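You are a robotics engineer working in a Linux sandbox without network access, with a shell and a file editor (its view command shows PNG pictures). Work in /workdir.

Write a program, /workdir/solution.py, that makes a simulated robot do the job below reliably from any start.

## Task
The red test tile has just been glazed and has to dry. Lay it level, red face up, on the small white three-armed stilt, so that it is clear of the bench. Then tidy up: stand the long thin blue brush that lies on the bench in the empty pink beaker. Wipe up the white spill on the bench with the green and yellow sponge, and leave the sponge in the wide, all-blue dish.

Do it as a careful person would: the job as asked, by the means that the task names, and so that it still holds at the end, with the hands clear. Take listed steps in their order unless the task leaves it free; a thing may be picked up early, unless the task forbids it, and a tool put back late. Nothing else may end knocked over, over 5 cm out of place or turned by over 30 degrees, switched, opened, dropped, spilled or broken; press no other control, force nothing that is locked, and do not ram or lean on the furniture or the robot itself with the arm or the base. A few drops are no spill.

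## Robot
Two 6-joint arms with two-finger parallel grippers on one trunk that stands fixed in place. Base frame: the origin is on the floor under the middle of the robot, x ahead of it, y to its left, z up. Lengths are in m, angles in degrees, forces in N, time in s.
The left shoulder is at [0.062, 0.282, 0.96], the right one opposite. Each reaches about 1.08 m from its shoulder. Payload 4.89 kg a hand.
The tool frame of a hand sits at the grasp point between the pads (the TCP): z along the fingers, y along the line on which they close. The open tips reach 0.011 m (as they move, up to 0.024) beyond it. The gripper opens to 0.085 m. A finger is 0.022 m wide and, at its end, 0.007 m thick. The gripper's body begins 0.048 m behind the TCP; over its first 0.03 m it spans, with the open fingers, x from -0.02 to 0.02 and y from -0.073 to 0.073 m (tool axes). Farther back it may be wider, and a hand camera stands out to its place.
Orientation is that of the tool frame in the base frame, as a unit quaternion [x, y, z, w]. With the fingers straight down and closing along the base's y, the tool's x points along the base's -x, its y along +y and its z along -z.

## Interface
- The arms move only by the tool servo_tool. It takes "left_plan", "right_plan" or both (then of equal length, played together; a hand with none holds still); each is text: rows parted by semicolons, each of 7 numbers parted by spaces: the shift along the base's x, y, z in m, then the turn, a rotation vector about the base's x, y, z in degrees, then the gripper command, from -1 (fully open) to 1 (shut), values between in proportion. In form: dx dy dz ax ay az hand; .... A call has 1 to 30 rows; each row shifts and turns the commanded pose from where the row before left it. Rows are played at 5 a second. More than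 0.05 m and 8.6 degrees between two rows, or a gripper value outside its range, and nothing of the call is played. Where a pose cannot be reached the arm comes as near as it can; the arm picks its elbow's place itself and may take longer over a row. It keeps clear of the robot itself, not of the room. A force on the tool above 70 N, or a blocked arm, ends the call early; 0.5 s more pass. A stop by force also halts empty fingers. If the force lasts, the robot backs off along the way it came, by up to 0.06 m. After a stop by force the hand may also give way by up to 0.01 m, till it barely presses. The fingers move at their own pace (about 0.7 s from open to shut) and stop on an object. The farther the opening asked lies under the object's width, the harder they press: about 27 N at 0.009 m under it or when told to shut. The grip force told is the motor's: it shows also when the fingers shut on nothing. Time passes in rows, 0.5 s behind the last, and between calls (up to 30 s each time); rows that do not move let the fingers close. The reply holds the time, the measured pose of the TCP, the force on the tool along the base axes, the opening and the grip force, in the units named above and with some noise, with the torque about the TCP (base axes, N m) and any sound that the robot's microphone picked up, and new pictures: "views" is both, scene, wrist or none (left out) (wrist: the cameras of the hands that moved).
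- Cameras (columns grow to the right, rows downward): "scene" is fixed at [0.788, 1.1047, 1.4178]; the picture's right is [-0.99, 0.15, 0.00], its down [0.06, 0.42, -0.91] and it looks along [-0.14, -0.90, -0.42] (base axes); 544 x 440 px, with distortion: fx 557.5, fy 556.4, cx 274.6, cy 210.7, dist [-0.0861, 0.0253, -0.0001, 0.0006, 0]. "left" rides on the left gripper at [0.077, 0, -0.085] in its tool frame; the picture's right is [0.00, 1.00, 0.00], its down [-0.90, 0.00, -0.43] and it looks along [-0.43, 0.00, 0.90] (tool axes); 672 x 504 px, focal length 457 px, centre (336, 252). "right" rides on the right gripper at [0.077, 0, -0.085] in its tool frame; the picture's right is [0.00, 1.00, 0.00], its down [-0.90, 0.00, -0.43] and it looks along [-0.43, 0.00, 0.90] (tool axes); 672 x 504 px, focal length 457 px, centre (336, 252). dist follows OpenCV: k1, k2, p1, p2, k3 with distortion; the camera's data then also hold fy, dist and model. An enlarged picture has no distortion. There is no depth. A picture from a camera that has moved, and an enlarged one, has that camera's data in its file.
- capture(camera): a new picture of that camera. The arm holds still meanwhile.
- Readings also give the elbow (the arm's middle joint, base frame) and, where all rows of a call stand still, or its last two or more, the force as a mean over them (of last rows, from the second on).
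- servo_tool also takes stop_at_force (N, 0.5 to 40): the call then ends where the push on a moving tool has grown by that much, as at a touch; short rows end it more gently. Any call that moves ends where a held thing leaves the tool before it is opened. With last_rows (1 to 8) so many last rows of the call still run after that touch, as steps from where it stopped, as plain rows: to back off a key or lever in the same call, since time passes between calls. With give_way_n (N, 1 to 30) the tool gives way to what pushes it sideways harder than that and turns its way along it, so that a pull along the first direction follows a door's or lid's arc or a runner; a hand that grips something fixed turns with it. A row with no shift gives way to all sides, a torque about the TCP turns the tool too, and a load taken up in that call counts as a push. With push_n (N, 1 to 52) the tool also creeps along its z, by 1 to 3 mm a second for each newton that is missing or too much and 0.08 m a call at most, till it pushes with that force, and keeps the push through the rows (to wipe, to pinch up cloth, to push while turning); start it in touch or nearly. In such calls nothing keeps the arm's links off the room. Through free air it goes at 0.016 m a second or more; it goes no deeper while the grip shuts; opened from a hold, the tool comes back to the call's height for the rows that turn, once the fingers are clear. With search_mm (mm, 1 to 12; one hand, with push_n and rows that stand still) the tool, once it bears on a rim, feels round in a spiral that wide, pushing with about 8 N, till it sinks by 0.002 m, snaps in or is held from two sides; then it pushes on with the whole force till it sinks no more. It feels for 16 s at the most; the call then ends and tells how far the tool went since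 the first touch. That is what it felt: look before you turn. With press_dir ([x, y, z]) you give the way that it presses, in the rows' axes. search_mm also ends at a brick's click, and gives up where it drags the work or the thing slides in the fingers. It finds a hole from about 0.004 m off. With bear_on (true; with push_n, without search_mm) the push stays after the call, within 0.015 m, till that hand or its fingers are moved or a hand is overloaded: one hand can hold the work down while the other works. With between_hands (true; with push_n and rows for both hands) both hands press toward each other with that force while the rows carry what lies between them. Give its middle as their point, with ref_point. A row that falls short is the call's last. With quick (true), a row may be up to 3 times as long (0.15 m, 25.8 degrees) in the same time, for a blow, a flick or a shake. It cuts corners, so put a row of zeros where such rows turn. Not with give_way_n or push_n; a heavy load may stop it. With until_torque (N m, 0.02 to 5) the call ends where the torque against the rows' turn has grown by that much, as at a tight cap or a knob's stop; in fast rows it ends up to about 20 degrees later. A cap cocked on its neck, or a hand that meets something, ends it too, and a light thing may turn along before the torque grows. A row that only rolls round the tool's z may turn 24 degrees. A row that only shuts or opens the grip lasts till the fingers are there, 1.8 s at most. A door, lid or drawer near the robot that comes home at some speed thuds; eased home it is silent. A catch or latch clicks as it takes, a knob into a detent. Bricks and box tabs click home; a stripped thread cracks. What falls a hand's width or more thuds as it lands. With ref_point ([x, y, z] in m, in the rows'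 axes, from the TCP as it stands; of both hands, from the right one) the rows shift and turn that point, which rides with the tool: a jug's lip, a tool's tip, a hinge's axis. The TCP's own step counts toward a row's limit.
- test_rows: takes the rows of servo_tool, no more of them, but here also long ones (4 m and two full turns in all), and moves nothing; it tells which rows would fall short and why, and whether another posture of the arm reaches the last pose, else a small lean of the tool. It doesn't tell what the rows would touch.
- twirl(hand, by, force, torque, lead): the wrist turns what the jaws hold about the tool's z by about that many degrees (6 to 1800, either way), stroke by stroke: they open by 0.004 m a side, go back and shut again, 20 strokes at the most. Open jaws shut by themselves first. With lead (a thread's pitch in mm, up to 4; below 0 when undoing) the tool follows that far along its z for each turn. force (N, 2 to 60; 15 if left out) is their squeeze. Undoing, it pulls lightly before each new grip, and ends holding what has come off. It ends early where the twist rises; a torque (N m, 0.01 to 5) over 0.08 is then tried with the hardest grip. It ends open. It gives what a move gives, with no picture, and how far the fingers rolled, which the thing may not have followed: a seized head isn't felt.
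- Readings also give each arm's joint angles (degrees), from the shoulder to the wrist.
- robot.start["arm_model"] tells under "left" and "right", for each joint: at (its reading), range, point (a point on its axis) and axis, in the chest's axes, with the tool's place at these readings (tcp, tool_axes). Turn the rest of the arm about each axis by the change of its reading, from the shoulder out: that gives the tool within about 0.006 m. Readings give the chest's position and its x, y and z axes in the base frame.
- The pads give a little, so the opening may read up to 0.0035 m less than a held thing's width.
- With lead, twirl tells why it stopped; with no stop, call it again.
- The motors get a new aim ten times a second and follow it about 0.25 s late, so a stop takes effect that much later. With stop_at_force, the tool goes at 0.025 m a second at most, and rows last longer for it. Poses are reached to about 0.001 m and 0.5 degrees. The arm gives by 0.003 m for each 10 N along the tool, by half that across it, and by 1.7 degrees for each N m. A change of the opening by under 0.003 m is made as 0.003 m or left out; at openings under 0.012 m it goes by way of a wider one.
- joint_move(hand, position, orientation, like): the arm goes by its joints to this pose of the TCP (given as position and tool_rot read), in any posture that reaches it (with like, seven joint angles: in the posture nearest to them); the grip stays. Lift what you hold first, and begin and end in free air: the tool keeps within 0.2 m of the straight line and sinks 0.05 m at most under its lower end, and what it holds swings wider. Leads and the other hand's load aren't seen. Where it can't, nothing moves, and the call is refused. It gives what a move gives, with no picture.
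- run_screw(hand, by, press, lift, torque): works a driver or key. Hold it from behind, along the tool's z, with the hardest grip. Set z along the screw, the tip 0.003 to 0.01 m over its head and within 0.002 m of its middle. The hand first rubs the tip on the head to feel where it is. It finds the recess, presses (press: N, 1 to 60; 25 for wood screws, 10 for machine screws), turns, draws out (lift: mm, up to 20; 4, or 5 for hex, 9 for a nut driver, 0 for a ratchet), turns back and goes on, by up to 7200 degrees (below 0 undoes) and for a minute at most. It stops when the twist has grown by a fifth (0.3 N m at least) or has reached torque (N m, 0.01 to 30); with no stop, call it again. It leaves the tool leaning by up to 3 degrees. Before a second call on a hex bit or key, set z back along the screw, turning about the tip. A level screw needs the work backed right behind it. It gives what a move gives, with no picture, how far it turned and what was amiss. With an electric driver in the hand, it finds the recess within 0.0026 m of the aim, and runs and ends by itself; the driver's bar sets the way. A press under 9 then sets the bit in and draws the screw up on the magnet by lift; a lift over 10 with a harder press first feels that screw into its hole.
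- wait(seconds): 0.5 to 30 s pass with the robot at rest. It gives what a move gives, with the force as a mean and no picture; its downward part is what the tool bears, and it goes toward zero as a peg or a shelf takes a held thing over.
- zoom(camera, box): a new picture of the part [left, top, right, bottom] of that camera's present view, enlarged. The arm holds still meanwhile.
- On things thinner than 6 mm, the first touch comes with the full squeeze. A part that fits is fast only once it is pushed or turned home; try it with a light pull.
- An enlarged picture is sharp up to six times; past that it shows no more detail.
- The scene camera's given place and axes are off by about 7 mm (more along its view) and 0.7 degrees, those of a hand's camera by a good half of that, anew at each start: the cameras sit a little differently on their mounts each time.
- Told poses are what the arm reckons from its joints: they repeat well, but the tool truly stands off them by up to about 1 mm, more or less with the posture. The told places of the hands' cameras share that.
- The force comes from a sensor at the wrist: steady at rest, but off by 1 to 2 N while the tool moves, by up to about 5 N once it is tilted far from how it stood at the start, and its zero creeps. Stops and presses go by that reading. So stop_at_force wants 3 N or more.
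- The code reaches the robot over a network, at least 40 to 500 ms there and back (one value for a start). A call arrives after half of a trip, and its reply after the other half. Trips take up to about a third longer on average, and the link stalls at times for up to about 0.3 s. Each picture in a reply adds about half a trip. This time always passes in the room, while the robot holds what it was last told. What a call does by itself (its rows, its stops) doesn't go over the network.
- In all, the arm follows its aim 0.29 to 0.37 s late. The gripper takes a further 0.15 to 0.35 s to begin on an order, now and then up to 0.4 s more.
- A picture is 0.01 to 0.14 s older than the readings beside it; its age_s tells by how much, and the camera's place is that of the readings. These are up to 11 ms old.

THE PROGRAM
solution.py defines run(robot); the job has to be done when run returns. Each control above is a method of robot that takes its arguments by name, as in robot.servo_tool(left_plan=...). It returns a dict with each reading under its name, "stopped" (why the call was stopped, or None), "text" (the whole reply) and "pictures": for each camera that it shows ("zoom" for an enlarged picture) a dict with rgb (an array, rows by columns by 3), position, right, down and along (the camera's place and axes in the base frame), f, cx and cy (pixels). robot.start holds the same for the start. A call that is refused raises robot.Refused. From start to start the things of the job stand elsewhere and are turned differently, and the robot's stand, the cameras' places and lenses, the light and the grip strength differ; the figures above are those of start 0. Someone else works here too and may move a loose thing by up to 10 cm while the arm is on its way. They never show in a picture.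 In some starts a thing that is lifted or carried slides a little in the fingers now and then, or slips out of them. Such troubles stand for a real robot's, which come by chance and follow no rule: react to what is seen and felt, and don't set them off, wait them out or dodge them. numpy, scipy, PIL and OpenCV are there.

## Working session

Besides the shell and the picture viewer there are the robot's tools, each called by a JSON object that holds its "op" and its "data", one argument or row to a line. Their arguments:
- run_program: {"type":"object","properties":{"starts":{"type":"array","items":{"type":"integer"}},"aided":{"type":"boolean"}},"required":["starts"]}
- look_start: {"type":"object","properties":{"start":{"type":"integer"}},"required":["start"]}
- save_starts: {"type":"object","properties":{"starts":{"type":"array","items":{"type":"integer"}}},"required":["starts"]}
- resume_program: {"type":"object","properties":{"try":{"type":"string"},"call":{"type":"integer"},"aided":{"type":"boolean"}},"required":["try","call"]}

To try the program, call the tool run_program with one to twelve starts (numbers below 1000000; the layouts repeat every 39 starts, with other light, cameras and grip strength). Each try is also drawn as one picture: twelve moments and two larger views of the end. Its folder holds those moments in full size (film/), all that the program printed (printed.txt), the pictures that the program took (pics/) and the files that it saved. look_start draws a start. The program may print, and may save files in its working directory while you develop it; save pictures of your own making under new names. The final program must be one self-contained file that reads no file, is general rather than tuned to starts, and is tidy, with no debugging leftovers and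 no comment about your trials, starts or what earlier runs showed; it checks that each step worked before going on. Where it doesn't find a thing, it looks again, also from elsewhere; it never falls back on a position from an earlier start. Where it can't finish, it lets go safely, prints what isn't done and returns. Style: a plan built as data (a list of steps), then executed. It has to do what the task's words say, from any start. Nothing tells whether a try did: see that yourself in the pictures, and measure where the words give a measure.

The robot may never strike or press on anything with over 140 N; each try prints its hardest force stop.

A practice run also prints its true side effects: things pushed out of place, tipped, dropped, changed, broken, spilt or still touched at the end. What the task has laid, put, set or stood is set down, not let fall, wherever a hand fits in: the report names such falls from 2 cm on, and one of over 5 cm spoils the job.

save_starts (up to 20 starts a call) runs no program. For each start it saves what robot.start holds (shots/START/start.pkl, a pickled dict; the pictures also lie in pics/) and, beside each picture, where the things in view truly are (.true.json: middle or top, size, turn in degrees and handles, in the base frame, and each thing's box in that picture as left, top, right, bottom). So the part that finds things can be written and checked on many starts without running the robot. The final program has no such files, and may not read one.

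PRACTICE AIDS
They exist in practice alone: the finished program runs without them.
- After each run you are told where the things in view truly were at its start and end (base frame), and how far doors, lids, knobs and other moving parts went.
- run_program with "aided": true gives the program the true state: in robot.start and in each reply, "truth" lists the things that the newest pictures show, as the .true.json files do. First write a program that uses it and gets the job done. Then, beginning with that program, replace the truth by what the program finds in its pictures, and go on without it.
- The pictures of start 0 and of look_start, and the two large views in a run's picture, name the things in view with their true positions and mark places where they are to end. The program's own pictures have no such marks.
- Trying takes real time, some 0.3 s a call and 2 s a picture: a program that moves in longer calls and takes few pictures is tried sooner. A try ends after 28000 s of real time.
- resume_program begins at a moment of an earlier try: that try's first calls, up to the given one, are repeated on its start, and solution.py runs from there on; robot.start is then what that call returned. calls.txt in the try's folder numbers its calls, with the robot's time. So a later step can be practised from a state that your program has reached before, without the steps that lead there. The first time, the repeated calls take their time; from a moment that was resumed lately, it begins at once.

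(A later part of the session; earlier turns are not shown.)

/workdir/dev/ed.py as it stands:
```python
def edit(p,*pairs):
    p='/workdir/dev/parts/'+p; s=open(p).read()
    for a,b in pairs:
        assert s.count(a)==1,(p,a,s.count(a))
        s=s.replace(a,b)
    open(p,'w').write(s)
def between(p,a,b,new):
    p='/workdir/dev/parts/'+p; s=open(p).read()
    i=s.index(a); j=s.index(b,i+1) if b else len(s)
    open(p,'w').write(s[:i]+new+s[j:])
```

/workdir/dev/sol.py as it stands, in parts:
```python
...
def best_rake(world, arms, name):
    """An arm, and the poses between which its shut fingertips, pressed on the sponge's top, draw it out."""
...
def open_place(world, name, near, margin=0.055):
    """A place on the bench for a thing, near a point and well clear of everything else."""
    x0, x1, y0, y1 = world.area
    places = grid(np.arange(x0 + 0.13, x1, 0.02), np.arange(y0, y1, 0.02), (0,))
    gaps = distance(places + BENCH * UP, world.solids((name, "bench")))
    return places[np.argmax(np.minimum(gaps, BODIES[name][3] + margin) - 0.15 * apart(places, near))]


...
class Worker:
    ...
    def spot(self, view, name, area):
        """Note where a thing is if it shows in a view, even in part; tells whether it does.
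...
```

```bash
cd /workdir/dev; python3 - <<'E'
from ed import *
between('50_choose.py','def best_rake(','def open_place(','')
E
cat parts/*.py > sol.py; grep -c rake sol.py; wc -c exp_[a-h].py | tr '\n' ' '; for f in c d e f g h; do echo "--- $f"; grep -v "^$" exp_$f.py | tail -7 | cut -c1-170; done
```

```text
0
 1538 exp_a.py  1328 exp_b.py   535 exp_c.py  1469 exp_d.py  1575 exp_e.py  4183 exp_f.py  3539 exp_g.py  3112 exp_h.py 17279 total --- c
    i=int(re.search(r'start(\d+)',os.getcwd()).group(1))%39
    w=Worker(robot); W=w.world; W.anchor=np.array(LAYOUTS[i][0])
    for k,v in LAYOUTS[i][1].items(): W.note(k,k,np.array(v))
    W.note('tile','tile',W.places['stilt']); W.note('brush','brush standing',W.places['beaker']); w.finished={'tile','stilt','brush','beaker'}
    W.note('sponge','sponge',np.array({16:(.837,-.06,0),28:(.694,-.061,52)}[i]))
    for step in PLAN[2:]: print(step.aim,carry_out(w,step))
    for a in w.arms: w.park(a)
--- d
        st=arm.glide(shifted(pose,s+.003*UP),.005); say(k)
        if S in(2,4) and k in(4,5): robot.wait(seconds=12); say('waited')
        if k in (3,5,7): arm.picture()
        if st: print(st); break
    arm.set_opening(opening); arm.move(shifted(arm.pose,(entry-pose)[:3]),stride=.008); arm.set_opening(OPEN)
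    try: w.recheck('sponge'); print(W.looks['sponge'],W.is_caught('sponge'))
    except Trouble as e: print(e)
--- e
        if peak>10 and f<.3*peak: break
        peak=max(peak,f)
    arm.picture()
    if not st:
        arm.set_opening(.022); say('eased'); arm.set_opening(.04); say('light'); arm.picture()
        print(arm.glide(end,.008)); say('end')
    arm.set_opening(.07); arm.move(shifted(arm.pose,(entry-pose)[:3]),stride=.008); arm.picture()
--- f
            st=arm.glide(shifted(base,(.01*k*way if k<8 else .07*way-(.01,0,0))),.005); f=say(k)
            if st or (peak>8 and f<.5*peak): break
            peak=max(peak,f)
        arm.picture()
        if S in (1,2,3): arm.glide(np.array([*arm.pose[:2],pose[2]+.002,*pose[3:]]),.006)
        arm.set_opening(.03); arm.set_opening(.06); arm.move(shifted(arm.pose,(entry-pose)[:3]),stride=.008); arm.set_opening(OPEN); look(entry)
        if not W.is_caught(name): print('FREE'); break
--- g
            if st or (peak>8 and f<.4*peak): break
            peak=max(peak,f)
        print(round(tw),' '.join(out),'ST' if st else '')
        arm.picture()
        arm.glide(np.array([*arm.pose[:2],pose[2]+.002,*pose[3:]]),.008)
        arm.set_opening(.03); arm.set_opening(.065); arm.move(shifted(arm.pose,(entry-pose)[:3]),stride=.008); arm.set_opening(OPEN); arm.picture(); look(entry)
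        if not W.is_caught(name): print('FREE'); break
--- h
            if st or (peak>8 and f<.4*peak): break
            peak=max(peak,f)
        print(' '.join(out),'ST' if st else '',round(arm.force[2]))
        arm.picture()
        arm.glide(shifted(pose,(-.17,0,.001)),.008); arm.picture()
        arm.set_opening(.03); arm.set_opening(OPEN); arm.move(shifted(arm.pose,(entry-pose)[:3]*1.3),stride=.008); arm.picture(); look(entry)
        if not W.is_caught(name): print('FREE'); break
```

```bash
cd /workdir/dev; cat exp_f.py | cut -c1-200 | sed -n 1,60p
```

```text
def deep_pinch(W,arm,name='sponge'):
    F=W.frame(name)
    if F[0,0]<0: F=F@frame(turn(2,180))
    best=None
    for opening in (.07,.085):
        sk,pi,ro,al,asd,end=grid(np.arange(-40,41,5),np.arange(15,56,5),np.arange(-16,17,4),(-.03,-.02,-.01,0),(0,-.005,.005),(0,180)).T
        sg=np.where(end,-1,1)
        tools=hand_frame(np.column_stack([np.zeros((len(sk),3)),sk+end,pi*sg,ro]))
        tips=np.vstack([tip_corners(x) for x in (opening,.06,.04,.02)])
        tools[:,2,3]=.002-located(tools,tips)[...,2].min(1)
        pads=located(tools,pad_points(.03)[::7]); b=pads[...,2:]<.032
        tools[:,:2,3]=np.column_stack([al,asd])-(pads[...,:2]*b).sum(1)/b.sum(1)
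        fg=moved_balls(frame(origin=BENCH*UP)@tools,finger_balls(opening))
        gaps=(distance(fg[...,:3],[W.body(name)])-fg[...,3]).min(1)
        cost=.00025*abs(sk)+.0002*pi+.001*abs(ro)+.2*abs(asd)+40*al**2+np.maximum(.002-gaps,0)
        ok=gaps>-.003; tools,cost=tools[ok],cost[ok]
        poses=arm.linkage.poses(F@tools); entries=backed(poses,.04/-tools[:,2,2,None])
        room=np.full(len(poses),.007)
        for s in (0,.5,1):
            r=room>.003
            if r.any(): room[r]=np.minimum(room[r],W.clearance(arm.linkage,(poses+s*(entries-poses))[r],finger_balls(opening),(name,'bench','spill')))
        m=np.where(room>.003,2.5*room-cost,-9); k=np.argmax(m)
        if best is None or m[k]>best[0]: best=(m[k],opening,entries[k],poses[k],(np.linalg.inv(F)@hand_frame(poses[k]))[:2,3].round(3),room[k])
    return best
def run(robot):
    import os,re
    i,w=known(robot); W=w.world; arm=w.left; name='sponge'
    S=int(re.search(r'start(\d+)',os.getcwd()).group(1))//39%6
    def say(t):
        r=robot.wait(seconds=.5); arm.read(r); f=np.array(r[arm.name+'_contact_force'])
        print(t,round(arm.width*1000),round(arm.squeeze),f.round().astype(int).tolist()); return np.hypot(*f[:2])
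    def look(entry):
        w.locate(name,w.view_from_near(arm,w.outline_of(name),entry,subject=name))
        rim=located(W.frame(name),outline(rectangle(-.045,.045,.03),.008,30)[0])
        print('now',W.looks[name],(W.places[name]-W.anchor).round(3).tolist(),'under',round(rim[:,1].max()-W.anchor[1]-.195,4))
    if i==27:
        _,opening,entry,pose,end=best_pull(W,[arm],name)
        arm.set_opening(opening); w.travel(arm,entry); arm.touch(pose,force=10,stride=.004)
        arm.set_opening(.035); arm.glide(shifted(pose,(-.018,.022,0)),.004); say('swung')
        arm.set_opening(.06); arm.move(shifted(arm.pose,(entry-pose)[:3]),stride=.008); arm.set_opening(OPEN); look(entry)
    for attempt in range(3):
        m,opening,entry,pose,loc,room=deep_pinch(W,arm); print('PINCH',round(m,3),opening,pose[3:].round().tolist(),loc,round(room,3))
        if m<-1: break
        arm.set_opening(opening); w.travel(arm,entry); arm.touch(pose,force=10,stride=.004)
        arm.set_opening({4:.008,5:.018}.get(S,.014)); say('shut')
        base=pose
        if S in (2,3):
            for tw in (45,35,25,15,0):
                base=arm.linkage.poses(hand_frame(shifted(pose,(-.012,0,.004)))@frame(turn(2,tw if S==2 else -tw)))
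                if W.clearance(arm.linkage,np.vstack([line(pose,base,5),line(base,shifted(base,(-.09,0,0)),6)]),finger_balls(.02),(name,'bench','spill')).min()>.003: break
            arm.glide(base,.008); say(f'twist{tw}')
        way=np.array([-1,0,.4 if S==1 else 0])
        if S==4:
            for y in (-.5,-.4,-.3,-.2,-.1,0):
                way[1]=y
                if W.clearance(arm.linkage,line(pose,shifted(pose,.07*way),9),finger_balls(.02),(name,'bench','spill')).min()>.003: break
            print('y',y)
        peak=0; st=None
        for k in range(2,9):
            st=arm.glide(shifted(base,(.01*k*way if k<8 else .07*way-(.01,0,0))),.005); f=say(k)
```

```bash
cd /workdir; ls; ls dev; wc -l dev/parts/*; md5sum solution.py dev/sol.py dev/sol_035.py; diff dev/sol.py dev/sol_035.py
```

```text
dev
pics
runs
shots
solution.py
start0
view
base.py
brief.sh
build.sh
calls.py
debug.py
ed.py
events.py
exp.sh
exp_a.py
exp_b.py
exp_c.py
exp_d.py
exp_e.py
exp_f.py
exp_g.py
exp_h.py
exp_i.py
exp_j.py
exp_k.py
fing.py
lay.py
layouts.py
m2.py
mont.py
multi.py
offl.py
offs.py
parts
pics.py
pull27.npy
pull28.npy
rec.py
sheet.py
sol.py
sol_028.py
sol_035.py
t1.py
t24.py
t457.py
t466.py
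t_f.py
tab.py
tcal.py
tcling.py
tcmd.py
tend.py
tex.py
tfind.py
tgap.py
thaul.py
thook.py
thook2.py
tlook.py
tmc.py
tmem.py
tmove.py
tmove2.py
tplace.py
tplan.py
tpull.py
tpull2.py
tpull3.py
tpull4.py
tpull5.py
tpull6.py
trake.py
trake2.py
tri.py
trim.py
tscene.py
tsp.py
tspill.py
tspot.py
tyel.py
tzoom.py
vis0.py
   36 dev/parts/00_head.py
  219 dev/parts/10_geom.py
  358 dev/parts/20_vision.py
  194 dev/parts/30_world.py
  105 dev/parts/40_arm.py
  285 dev/parts/50_choose.py
  527 dev/parts/60_worker.py
 1724 total
780f31a21a53aae6e26545c6166058c5  solution.py
f52f38e04888a1baec7aed9b23cd6ea1  dev/sol.py
780f31a21a53aae6e26545c6166058c5  dev/sol_035.py
8d7
< from collections import Counter
536,541d534
< def fit_in_sight(shape, view, place):
<     """How well that part of a shape fits which is in sight; a small part counts for less."""
<     score, share = view.match(shape.probes, bench_frame(place))
<     return score / max(share, 0.55)
< 
< 
1027,1028c1020,1021
< def best_grip(world, arms, name, goals, chance=0.0):
<     """The arm and grip with the most room, give or take chance, both where the thing lies and at all its goals."""
---
> def best_grip(world, arms, name, goals):
>     """The arm and grip with the most room, both where the thing lies and at all its goals."""
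1032,1033c1025
<     options = [(min(room, AMPLE_ROOM),
<                 grip.cost + 0.004 * travel_cost(pose, arm.pose) + chance * world.random.random(), arm, grip)
---
>     options = [(min(room, AMPLE_ROOM), grip.cost + 0.004 * travel_cost(pose, arm.pose), arm, grip)
1221d1212
<         self.reaches = Counter()
1310,1313c1301
<         """Note where a thing is if it shows in a view, even in part; tells whether it does.
< 
<         A fit at the known place is given up only for a clearly better one elsewhere.
<         """
---
>         """Note where a thing is if it shows in a view, even in part; tells whether it does."""
1315,1316d1302
<         near, _ = refit(shape, view, self.world.places[name])
<         fit = fit_in_sight(shape, view, near)
1318,1325c1304,1311
<         if score > shape.enough:
<             lead = fit_in_sight(SHAPES[look], view, place) - fit
<             if fit <= shape.enough or lead > min(8 * apart(place, near), 0.08):
<                 self.world.note(name, look, place)
<                 return True
<         if fit > shape.enough:
<             self.world.note(name, self.world.looks[name], near)
<         return fit > shape.enough
---
>         near, fit = refit(shape, view, self.world.places[name])
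>         share = view.match(shape.probes, bench_frame(near))[1]
>         if fit > shape.enough * max(share, 0.55) and not score > max(fit, shape.enough):
>             look, place = self.world.looks[name], near
>         elif score <= shape.enough:
>             return False
>         self.world.note(name, look, place)
>         return True
1380,1383d1365
<     def choose_grip(self, name, goals):
<         """An arm and a grip; the more often a hand has reached for the thing, the more the choice varies."""
<         return best_grip(self.world, self.arms, name, goals, chance=0.01 * max(self.reaches[name] - 3, 0))
< 
1393c1375
<             choice = self.choose_grip(name, [goal_at(base, self.world.places[base]) for base in bases])
---
>             choice = best_grip(self.world, self.arms, name, [goal_at(base, self.world.places[base]) for base in bases])
1414c1396
<             choice = self.choose_grip(name, [goal])
---
>             choice = best_grip(self.world, self.arms, name, [goal])
1481d1462
<         self.reaches[name] += 1
1504d1484
<         self.reaches[name] = 0
```

```bash
cd /workdir; cat dev/parts/00_head.py dev/parts/60_worker.py
```

```text
"""Tile onto the stilt, brush into the beaker, spill wiped up, sponge into the dish.

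Everything is found in the pictures of the hand cameras. Moves are planned against a
model of the arms and of the bench machines, and contacts are made by touch.
Lengths are in m and angles in degrees. A hand pose is (x, y, z, yaw, pitch, roll); a
place on the bench is (x, y, yaw).
"""
from collections import Counter
from copy import copy
from dataclasses import dataclass, field

import cv2
import numpy as np
from scipy import ndimage
from scipy.sparse.csgraph import dijkstra
from scipy.spatial.transform import Rotation

BENCH = 0.88
OPEN = 0.085
CAMERA_AT = np.array([0.077, 0.0, -0.085])
CAMERA_AXES = np.array([(0.0, 1.0, 0.0), (-0.903, 0.0, -0.429), (-0.429, 0.0, 0.903)]).T
UP = np.array([0.0, 0.0, 1.0])

TILE = (0.070, 0.050, 0.009)
SPONGE, SCOURER = (0.090, 0.060, 0.032), 0.007
STANDING = {"sponge on edge": (SPONGE[0], SPONGE[1]), "sponge on end": (SPONGE[1], SPONGE[0])}
STILT_HEIGHT = 0.008
BRUSH_LENGTH, BRUSH_RADIUS = 0.200, 0.0035
BEAKER_RADIUS, BEAKER_HEIGHT, BEAKER_FLOOR = 0.0435, 0.104, 0.008
DISH_RADIUS, DISH_HEIGHT, DISH_FLOOR = 0.072, 0.030, 0.010


class Trouble(Exception):
    """A step did not go as planned and has to be taken up again."""


# ---------------------------------------------------------------- the work

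JOB_THINGS = ("tile", "stilt", "brush", "beaker", "sponge", "dish", "spill")
BYSTANDERS = ("pan", "plaque")


def disc(place, radius, cell, height=0.0):
    """Points that fill a level disc round a place."""
    span = np.arange(-radius, radius + cell / 2, cell)
    points = grid(span + place[0], span + place[1], (BENCH + height,))
    return points[apart(points, place) <= radius]


def some(points, count=17):
    return points[np.linspace(0, len(points) - 1, count).astype(int)]


class Worker:
    def __init__(self, robot):
        self.robot, self.world, self.lookout = robot, World(), Lookout(robot)
        self.arms = self.left, self.right = Arm(robot, "left"), Arm(robot, "right")
        self.finished, self.last_seen = set(), np.zeros(3)
        self.stain, self.whiteness = None, None
        self.reaches = Counter()

    @property
    def clock(self):
        return max(arm.clock for arm in self.arms)

    # ---- getting about

    def go(self, arm, pose):
        """Take a hand to a pose. Close to the beaker it goes in short steps, with a glance before each."""
        if travel_cost(arm.pose, pose) < 0.002:
            return
        for _ in range(4):
            route = self.world.route(arm.linkage, arm.pose, pose, arm.front, arm.load)
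            if route is not None:
                break
        else:
            raise Trouble("there is no free way for the arm")
        for via in route:
            leg = line(arm.pose, via, int(travel_cost(arm.pose, via) / 0.05) + 2)
            for index in np.flatnonzero(self.world.beaker_margin(leg[1:], arm.front) < 0.02):
                if index:
                    arm.move(leg[index])
                if self.beaker_has_moved():
                    raise Trouble("the beaker has been moved")
            arm.move(via)

    def park(self, arm):
        self.go(arm, np.array([0.38, 0.47 * arm.linkage.side, 1.25, 0, 0, 0]))

    def travel(self, arm, pose):
        """Take one hand to a pose, with the other out of its way."""
        if self.lookout.sighting is None:
            self.beaker_has_moved()
        self.park(self.right if arm is self.left else self.left)
        self.go(arm, pose)

    # ---- looking

    def beaker_has_moved(self):
        """Glance at the beaker with the fixed camera, and note its place."""
        before = self.world.places.get("beaker")
        if before is None:
            return False
        self.world.note("beaker", "beaker", self.lookout.follow(before))
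        return apart(self.world.places["beaker"], before) > 0

    def get_bearings(self):
        """Calibrate the hand cameras and find the extruder, which tells where all fittings are."""
        for arm, y in ((self.left, 0.14), (self.right, -0.14)):
            pictures = [self.robot.start["pictures"][arm.name]]
            self.travel(arm, np.array([0.48, y, 1.24, 0, 0, 0]))
            arm.mount_error = mount_error(pictures + [arm.picture()], arm.frame)
        shape = SHAPES["extruder"]
        for arm, y, yaw in ((self.right, -0.13, 0), (self.right, -0.3, 15), (self.left, 0.05, -15)):
            self.travel(arm, np.array([0.5, y, 1.22, yaw, 15, 0]))
            place, score = find(shape, arm.view(), (0.5, 1.3, -0.5, 0.2), seeds=4)
            if score > shape.enough:
                break
        else:
            raise Trouble("the bench's machines are not to be seen")
        for _ in range(2):
            ahead = min(place[0] - 0.24, self.right.pose[0] + 0.16)
            self.travel(self.right, np.array([ahead, place[1], 1.14, 0, 15, 0]))
            closer, score = find(shape, self.right.view(), around(place, 0.3), seeds=4)
            place = closer if score > shape.enough else place
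        self.world.anchor = place

    def view_of(self, points, reach, arms=None, **options):
        """A view of some points, by that one of the arms which can see them best."""
        arms = arms or [arm for arm in self.arms if arm.load] or self.arms
        options = [(*best_viewpoint(self.world, arm, some(points), reach, **options), arm) for arm in arms]
        pose, _, arm = max(options, key=lambda option: option[1])
        if pose is None:
            raise Trouble("no hand can get a view")
        self.travel(arm, pose)
        return arm.view()

    def view_from_near(self, arm, points, near, **options):
        """A view by an arm that stays close to the pose that it is to work from."""
        level = arm.load and arm.load.name != "brush"
        attitudes = near[3:] + grid((0, -20, 20), (0,) if level else (0, -15, 15, -30, 30, -45, 45), (0,))
        return self.view_of(points, 0.2, [arm], near=near, attitudes=attitudes, **options)

    def outline_of(self, name):
        """The points that a camera has to see to find a thing."""
        return located(self.world.frame(name), np.vstack([probe.less for probe in self.world.shape(name).probes]))

    def spot(self, view, name, area):
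        """Note where a thing is if it shows in a view, even in part; tells whether it does.

        A fit at the known place is given up only for a clearly better one elsewhere.
        """
        shape, view = self.world.shape(name), view.lowered(self.world.seat(name)[1])
        near, _ = refit(shape, view, self.world.places[name])
        fit = fit_in_sight(shape, view, near)
        look, place, score = recognise(name, view, area)
        if score > shape.enough:
            lead = fit_in_sight(SHAPES[look], view, place) - fit
            if fit <= shape.enough or lead > min(8 * apart(place, near), 0.08):
                self.world.note(name, look, place)
                return True
        if fit > shape.enough:
            self.world.note(name, self.world.looks[name], near)
        return fit > shape.enough

    def survey(self, wanted, everywhere=False):
        """Look over the bench patch by patch, and then again from elsewhere, till all wanted is found."""
        if self.world.anchor is None:
            self.get_bearings()
        x0, x1, y0, y1 = self.world.area
        patches = grid(np.linspace(x0, x1, 5)[1::2], np.linspace(y0, y1, 9)[1::2], (0,))
        order = patches[:, 1] + 0.1 * patches[:, 0] if everywhere else apart(patches, self.last_seen)
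        eyes = [[] for _ in patches]
        scores = {name: SHAPES[name].enough for name in (*wanted, *BYSTANDERS) if name not in self.world.places}
        for index in np.tile(np.argsort(order), 3):
            if all(name in self.world.places for name in wanted) and (all(eyes) or not everywhere):
                return
            points = disc(patches[index], 0.17, 0.04, 0.01)
            view = self.view_of(points[distance(points, self.world.fittings()) > 0.005], 0.42, unlike=eyes[index])
            eyes[index].append(view.eye)
            for name in scores:
                look, place, score = recognise(name, view, self.world.area)
                if score > scores[name]:
                    self.world.note(name, look, place)
                    scores[name] = score
        missing = [name for name in wanted if name not in self.world.places]
        if missing:
            raise Trouble(f"the {' and the '.join(missing)} can't be found")

    def forget(self, name):
        self.last_seen = self.world.places.pop(name)

    def locate(self, name, view, arm=None):
        """Bring a thing's place up to date from a view, else from round about; tells how far it was off."""
        before = self.world.places[name]
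        area, unseen, eyes = around(before, 0.22), disc(before, 0.13, 0.03), [view.eye]
        for other in set(self.world.places) - self.finished - {name, "spill"}:
            if self.world.looks[other] in SHAPES and apart(self.world.places[other], before) < 0.2:
                self.spot(view, other, area)
        while not self.spot(view, name, area):
            if len(eyes) > 3:
                self.forget(name)
                raise Trouble(f"the {name} is no longer where it was")
            if arm and arm.load:
                view = self.view_from_near(arm, unseen, arm.pose, subject=name, unlike=eyes)
            else:
                view = self.view_of(unseen, 0.33, subject=name, unlike=eyes)
            eyes.append(view.eye)
        return float(apart(self.world.places[name], before)) if len(eyes) == 1 else np.inf

    def look_at(self, name, reach=0.25):
        return self.view_of(self.outline_of(name), reach, subject=name)

    def recheck(self, name):
        return self.locate(name, self.look_at(name))

    # ---- taking hold

    def choose_grip(self, name, goals):
        """An arm and a grip; the more often a hand has reached for the thing, the more the choice varies."""
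        return best_grip(self.world, self.arms, name, goals, chance=0.01 * max(self.reaches[name] - 3, 0))

    def hold(self, name, bases):
        """The arm that holds a thing in such a way that it can take it to each of the bases."""
        looked = False
        for tries_left in range(12, 0, -1):
            self.survey(bases)
            for arm in self.arms:
                if arm.load and arm.load.name == name:
                    return arm
            self.survey([name])
            choice = self.choose_grip(name, [goal_at(base, self.world.places[base]) for base in bases])
            if choice and (self.world.looks[name] == name or tries_left <= 4):
                self.pick(name, *choice)
            elif looked:
                self.bring_closer(name, (0.6, self.world.places[bases[-1]][1] / 3))
            else:
                self.recheck(bases[-1])
                self.recheck(name)
                looked = True
        raise Trouble(f"no good grip on the {name} was found")

    def bring_closer(self, name, near):
        """Get a thing to an open place that both arms reach, lifted or else drawn there, and the right way up."""
        look = self.world.looks[name]
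        if look in STANDING and (self.recheck(name) > 0.015 or self.world.looks[name] != look):
            return
        if look == "sponge upturned":
            goals = [goal_on_end(open_place(self.world, name, near, margin=0.08), end) for end in (1, -1)]
        else:
            goals = [goal_at("bench", open_place(self.world, name, near))]
        for goal in goals:
            choice = self.choose_grip(name, [goal])
            if choice:
                if self.pick(name, *choice):
                    self.lower(choice[0], goal)
                return
        if name != "sponge":
            raise Trouble(f"the {name} is out of reach")
        nudge = look in STANDING and best_nudge(self.world, self.arms, name)
        if nudge:
            self.push_over(*nudge)
        else:
            self.draw_out(name)
        self.recheck(name)

    def draw_out(self, name):
        """Pinch the sponge low down and draw it along the bench into the open."""
        arm, _, entry, _, _ = best_pull(self.world, self.arms, name)
        if self.locate(name, self.view_from_near(arm, self.outline_of(name), entry, subject=name)) > 0.02:
            return
        arm, opening, entry, pose, end = best_pull(self.world, [arm], name)
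        heading = (end - pose)[:3] / apart(pose, end)
        arm.set_opening(opening)
        self.travel(arm, entry)
        if arm.touch(pose, force=10, stride=0.004) and arm.pose[2] > pose[2] + 0.006:
            raise Trouble(f"the fingers met something on their way to the {name}")
        if not self.world.is_caught(name) or self.tug(arm, shifted(pose, 0.07 * heading)):
            arm.set_opening(1.35 * self.world.body(name)[4])
            arm.glide(end, 0.008)
            retreat = np.linalg.norm((entry - pose)[:3])
        else:
            self.haul(arm, name, end, heading)
            retreat = 0.06
        self.world.places[name] = self.world.places[name] + (*(arm.pose - pose)[:2], 0)
        arm.set_opening(opening)
        arm.move(backed(arm.pose, retreat), stride=0.008)
        arm.set_opening(OPEN)

    def tug(self, arm, goal):
        """Try to free the caught sponge by a firm grip on its whole width; tells whether it came."""
        arm.set_opening(0.016)
        return arm.squeeze > 20 and not arm.glide(goal, 0.005) and arm.squeeze > 15 and arm.drag < 12

    def haul(self, arm, name, end, heading):
        """Shut the fingers on an edge of the caught sponge and draw it free.

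        Held so, it rears up against the fingers, which therefore lean back before they let go.
        """
        arm.set_opening(0)
        sink = (0.002 - tip_height(end, 0)) * UP
        arm.move(shifted(arm.pose, sink), stride=0.002)
        if "left the tool" in (arm.glide(shifted(end, sink), 0.004) or ""):
            arm.glide(shifted(end, sink), 0.004)
        arm.move(leaning_back(self.world, arm, name, shifted(arm.pose, -sink), heading), stride=0.01)
        arm.set_opening(0.02)

    def push_over(self, arm, start, end):
        arm.set_opening(0)
        self.travel(arm, shifted(start, 0.035 * UP))
        if not arm.touch(start, stride=0.004):
            arm.touch(end, force=8, stride=0.004)
        arm.move(shifted(arm.pose, 0.05 * UP), stride=0.012)
        arm.set_opening(OPEN)

    def pick(self, name, arm, grip):
        """Grip a thing and lift it; False if it turns out to lie elsewhere, so that the grip is to be chosen anew."""
        handling, look = grip.handling, self.world.looks[name]
        pose, room = room_to_grip(self.world, arm, name, grip)
        self.reaches[name] += 1
        arm.set_opening(OPEN)
        for close in (False, True):
            hover = backed(pose, grip.standoff)
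            if close:
                arm.set_opening(handling.approach)
                self.travel(arm, hover)
            view = arm.view() if close else self.view_from_near(arm, self.outline_of(name), hover, subject=name)
            moved, earlier = self.locate(name, view), pose
            pose, room = room_to_grip(self.world, arm, name, grip)
            changed = moved > 0.015 or abs(pose[3] - earlier[3]) > 12 or self.world.looks[name] != look
            if changed or room < TIGHT_ROOM or self.world.is_caught(name):
                return False
        arm.move(backed(pose, grip.standoff))
        self.reach_down(arm, pose, name)
        arm.set_opening(handling.asked)
        arm.load = Load(name, np.linalg.inv(arm.frame) @ self.world.frame(name), handling.width)
        self.forget(name)
        if not arm.holding or abs(arm.width - handling.width) > (0.012 if handling.asked else 0.0045):
            arm.load = None
            raise Trouble(f"the fingers missed the {name}")
        arm.move(shifted(arm.pose, 0.025 * UP), stride=0.005)
        arm.check_load()
        self.reaches[name] = 0
        return True

    def reach_down(self, arm, pose, name):
        """Bring the open fingers round a thing; for a thin one, they feel for the bench first."""
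        tips = tip_height(pose, arm.opening)
        thin = tips < 0.008
        stop = shifted(pose, (0.004 - tips) * UP) if thin else pose
        if arm.touch(stop, stride=0.004):
            if arm.pose[2] > max(pose[2], stop[2]) + 0.003:
                raise Trouble(f"the fingers met something on their way to the {name}")
            pose = shifted(arm.pose, max(tips, 0.001) * UP) if thin else arm.pose
        elif thin and arm.touch(shifted(pose, -(tips + 0.003) * UP), stride=0.001):
            pose[2] = np.clip(arm.pose[2] + tips, pose[2] - 0.0015, pose[2] + 0.002)
        arm.move(pose, stride=0.003)

    # ---- putting down

    def pose_for(self, arm, goal):
        poses, room = room_to_put(self.world, arm, arm.load, goal)
        if room.max() < TIGHT_ROOM:
            raise Trouble(f"the {arm.load.name} can't be put down as it is held")
        merit = np.minimum(room, AMPLE_ROOM) - 0.02 * travel_cost(poses, arm.pose)
        return poses[np.argmax(merit - (room < min(room.max(), 0.012)))]

    def put(self, name, base):
        """Take a thing to its base, which is looked at once more just before it is set down."""
        arm = self.hold(name, [base])
        for _ in range(4):
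            goal = goal_at(base, self.world.places[base])
            hover = shifted(self.pose_for(arm, goal), goal.hover * UP)
            if self.locate(base, self.view_from_near(arm, self.outline_of(base), hover, subject=base), arm) < 0.02:
                return self.lower(arm, goal_at(base, self.world.places[base]))
        raise Trouble(f"the {base} is not seen in the same place twice")

    def lower(self, arm, goal):
        """Set the load down by touch, let go and draw back."""
        name = arm.load.name
        self.travel(arm, shifted(self.pose_for(arm, goal), goal.hover * UP))
        arm.check_load()
        pose = self.pose_for(arm, goal)
        arm.move(shifted(pose, goal.hover * UP))
        if goal.base == "beaker" and self.beaker_has_moved():
            raise Trouble("the beaker has been moved")
        blocked = arm.touch(shifted(pose, 0.01 * UP), stride=0.005)
        met = blocked or arm.touch(shifted(pose, -0.004 * UP), force=3, stride=0.001)
        if blocked or (goal.base == "stilt" and not met) or (goal.base == "beaker" and self.beaker_has_moved()):
            arm.move(shifted(pose, goal.hover * UP), stride=0.01)
            raise Trouble(f"the {name} did not come down on the {goal.base} as it should")
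        place = place_of(arm.frame @ arm.load.frame @ goal.stance)
        arm.set_opening(0.075 if name == "sponge" else min(arm.width + 0.022, OPEN))
        arm.load = None
        self.world.note(name, goal.look or self.world.looks[name], place)
        release = arm.pose
        arm.move(backed(release, goal.retreat), stride=0.012)
        arm.set_opening(OPEN)
        for _ in range(3):
            if name != "sponge" or goal.look or not self.clings(arm, name):
                break
            self.strip_off(arm, release)

    def clings(self, arm, name):
        """Whether the sponge has come up with the open hand, which makes it look too large."""
        shape, cell = self.world.shape(name), 0.002
        top = self.world.seat(name)[1] + shape.height
        _, amount = arm.view().plan_view(shape.colour, around(self.world.places[name], 0.1), top, cell)
        return np.sum(amount > 0.3) * cell ** 2 > 1.7 * SPONGE[0] * SPONGE[1]

    def strip_off(self, arm, pose):
        """Take the hand back down to a pose, and draw each finger sideways off what clings to it."""
        above, aside = arm.pose, 0.007 * arm.frame[:3, 1]
        arm.touch(pose, stride=0.005)
        for goal in [shifted(arm.pose, side * aside) for side in (1, -1, 0)]:
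            arm.touch(goal, stride=0.003)
        arm.move(above, stride=0.012)

    def free_hands(self):
        """After trouble: draw the hands back, set down what they still hold, and open them."""
        for arm in self.arms:
            arm.settle()
            if arm.holding:
                arm.glide(shifted(arm.pose, 0.02 * UP), 0.005)
                self.lower(arm, goal_at("bench", open_place(self.world, arm.load.name, arm.pose)))
            else:
                if arm.load:
                    self.last_seen, arm.load = arm.pose, None
                arm.set_opening(min(arm.width + 0.02, OPEN))
                if arm.pose[2] < BENCH + 0.1:
                    arm.glide(backed(arm.pose, 0.05), 0.01)
                arm.set_opening(OPEN)

    # ---- wiping

    def see_stain(self):
        """Look at the whole of the spill's place, and note the points that are white."""
        unseen = disc(self.world.places["spill"], 0.075, 0.002)
        unseen = unseen[distance(unseen, self.world.solids(("spill", "bench"))) > 0.01]
        count, stain, eyes = len(unseen), [], []
        while len(unseen) > 0.03 * count and len(eyes) < 4:
            loaded = [arm for arm in self.arms if arm.load]
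            view = (self.view_from_near(loaded[0], unseen, loaded[0].pose, unlike=eyes) if loaded
                    else self.view_of(unseen, 0.28, unlike=eyes))
            eyes.append(view.eye)
            white = np.min([view.sample("white", unseen + 0.0015 * way) for way in circle(1, 0, 4)[1]], 0)
            if self.whiteness is None:
                self.whiteness = np.nanpercentile(white, 85)
            stain.append(unseen[white > 0.55 * self.whiteness])
            unseen = unseen[np.isnan(white)]
        self.stain = np.vstack(stain)

    def wipe(self, name, base):
        """Press the sponge on the bench and take it to and fro over what is still white."""
        self.survey([base])
        if self.stain is None:
            self.see_stain()
        arm = self.hold(name, [base, "dish"])
        for overshoot in (0.02, 0.01, 0.0):
            way, room = wiping_way(self.world, arm, self.stain, overshoot)
            if room > LEAST_ROOM:
                break
        else:
            raise Trouble("there is no room to wipe")
        self.travel(arm, shifted(way[0], 0.02 * UP))
        arm.check_load()
        arm.touch(shifted(way[0], -0.006 * UP), force=6)
        sunk = arm.pose[2] - way[0, 2]
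        for pose in way[1:]:
            arm.move(shifted(pose, sunk * UP), stride=0.012)
        arm.move(shifted(arm.pose, 0.03 * UP), stride=0.008)

    # ---- checking the results

    def rests_level(self, name, base):
        """Seen from two sides, the tile is level, clear of the bench and over the stilt's middle."""
        views = [self.look_at(name, 0.18)]
        self.locate(name, views[0])
        views.append(self.view_of(self.outline_of(name), 0.18, subject=name, unlike=[views[0].eye]))
        guess = self.world.frame(name)
        seen, score = fit_in_space(SHAPES[name], views, guess, guess, (0.002, 0.002, 0.002, 2, 2, 2))
        height, off = seen[2, 3] - BENCH, apart(seen[:3, 3], self.world.places[base])
        tilt = np.degrees(np.arccos(min(seen[2, 2], 1)))
        return score > 0.4 and height > 0.001 and tilt < 8 and off < 0.012

    def stands_in(self, name, base):
        """Seen from above, the blue handle shows in the mouth of the beaker."""
        view = self.look_at(base)
        self.locate(base, view)
        mouth = disc(self.world.places[base], BEAKER_RADIUS - 0.005, 0.001, BEAKER_HEIGHT)
        if np.sum(view.sample("blue", mouth) > 0.3) > 40:
            return True
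        self.forget(name)
        return False

    def is_clean(self, name, base):
        self.see_stain()
        return len(self.stain) < 5

    def lies_in(self, name, base):
        view = self.look_at(name)
        self.locate(name, view)
        self.spot(view, base, around(self.world.places[base], 0.2))
        return apart(self.world.places[name], self.world.places[base]) < 0.02


# ---------------------------------------------------------------- the plan

@dataclass
class Step:
    aim: str
    action: callable
    check: callable
    things: tuple
    attempts: int = 8
    seconds: float = 900


PLAN = [
    Step("lay the tile level on the stilt", Worker.put, Worker.rests_level, ("tile", "stilt")),
    Step("stand the brush in the beaker", Worker.put, Worker.stands_in, ("brush", "beaker")),
    Step("wipe up the spill", Worker.wipe, Worker.is_clean, ("sponge", "spill")),
    Step("leave the sponge in the dish", Worker.put, Worker.lies_in, ("sponge", "dish")),
]


def attempt(action, *arguments):
    """Run an action; gives whether it went without trouble, and its result."""
    try:
        return True, action(*arguments)
    except Trouble as trouble:
        print(f"Trouble: {trouble}.")
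        return False, None


def carry_out(worker, step):
    """Work at a step till its check confirms it; tells whether it did."""
    worker.finished -= set(step.things)
    deadline = worker.clock + step.seconds
    for _ in range(step.attempts):
        smooth, _ = attempt(step.action, worker, *step.things)
        if smooth:
            smooth, confirmed = attempt(step.check, worker, *step.things)
            if confirmed:
                return True
        if not smooth:
            attempt(worker.free_hands)
        if worker.clock > deadline:
            break
    attempt(worker.free_hands)
    return False


def run(robot):
    worker = Worker(robot)
    attempt(worker.survey, JOB_THINGS, True)
    for step in PLAN:
        if not carry_out(worker, step):
            print(f"Not done: {step.aim}.")
        elif step.action is Worker.put:
            worker.finished |= set(step.things)
    for arm in worker.arms:
        attempt(worker.park, arm)
```

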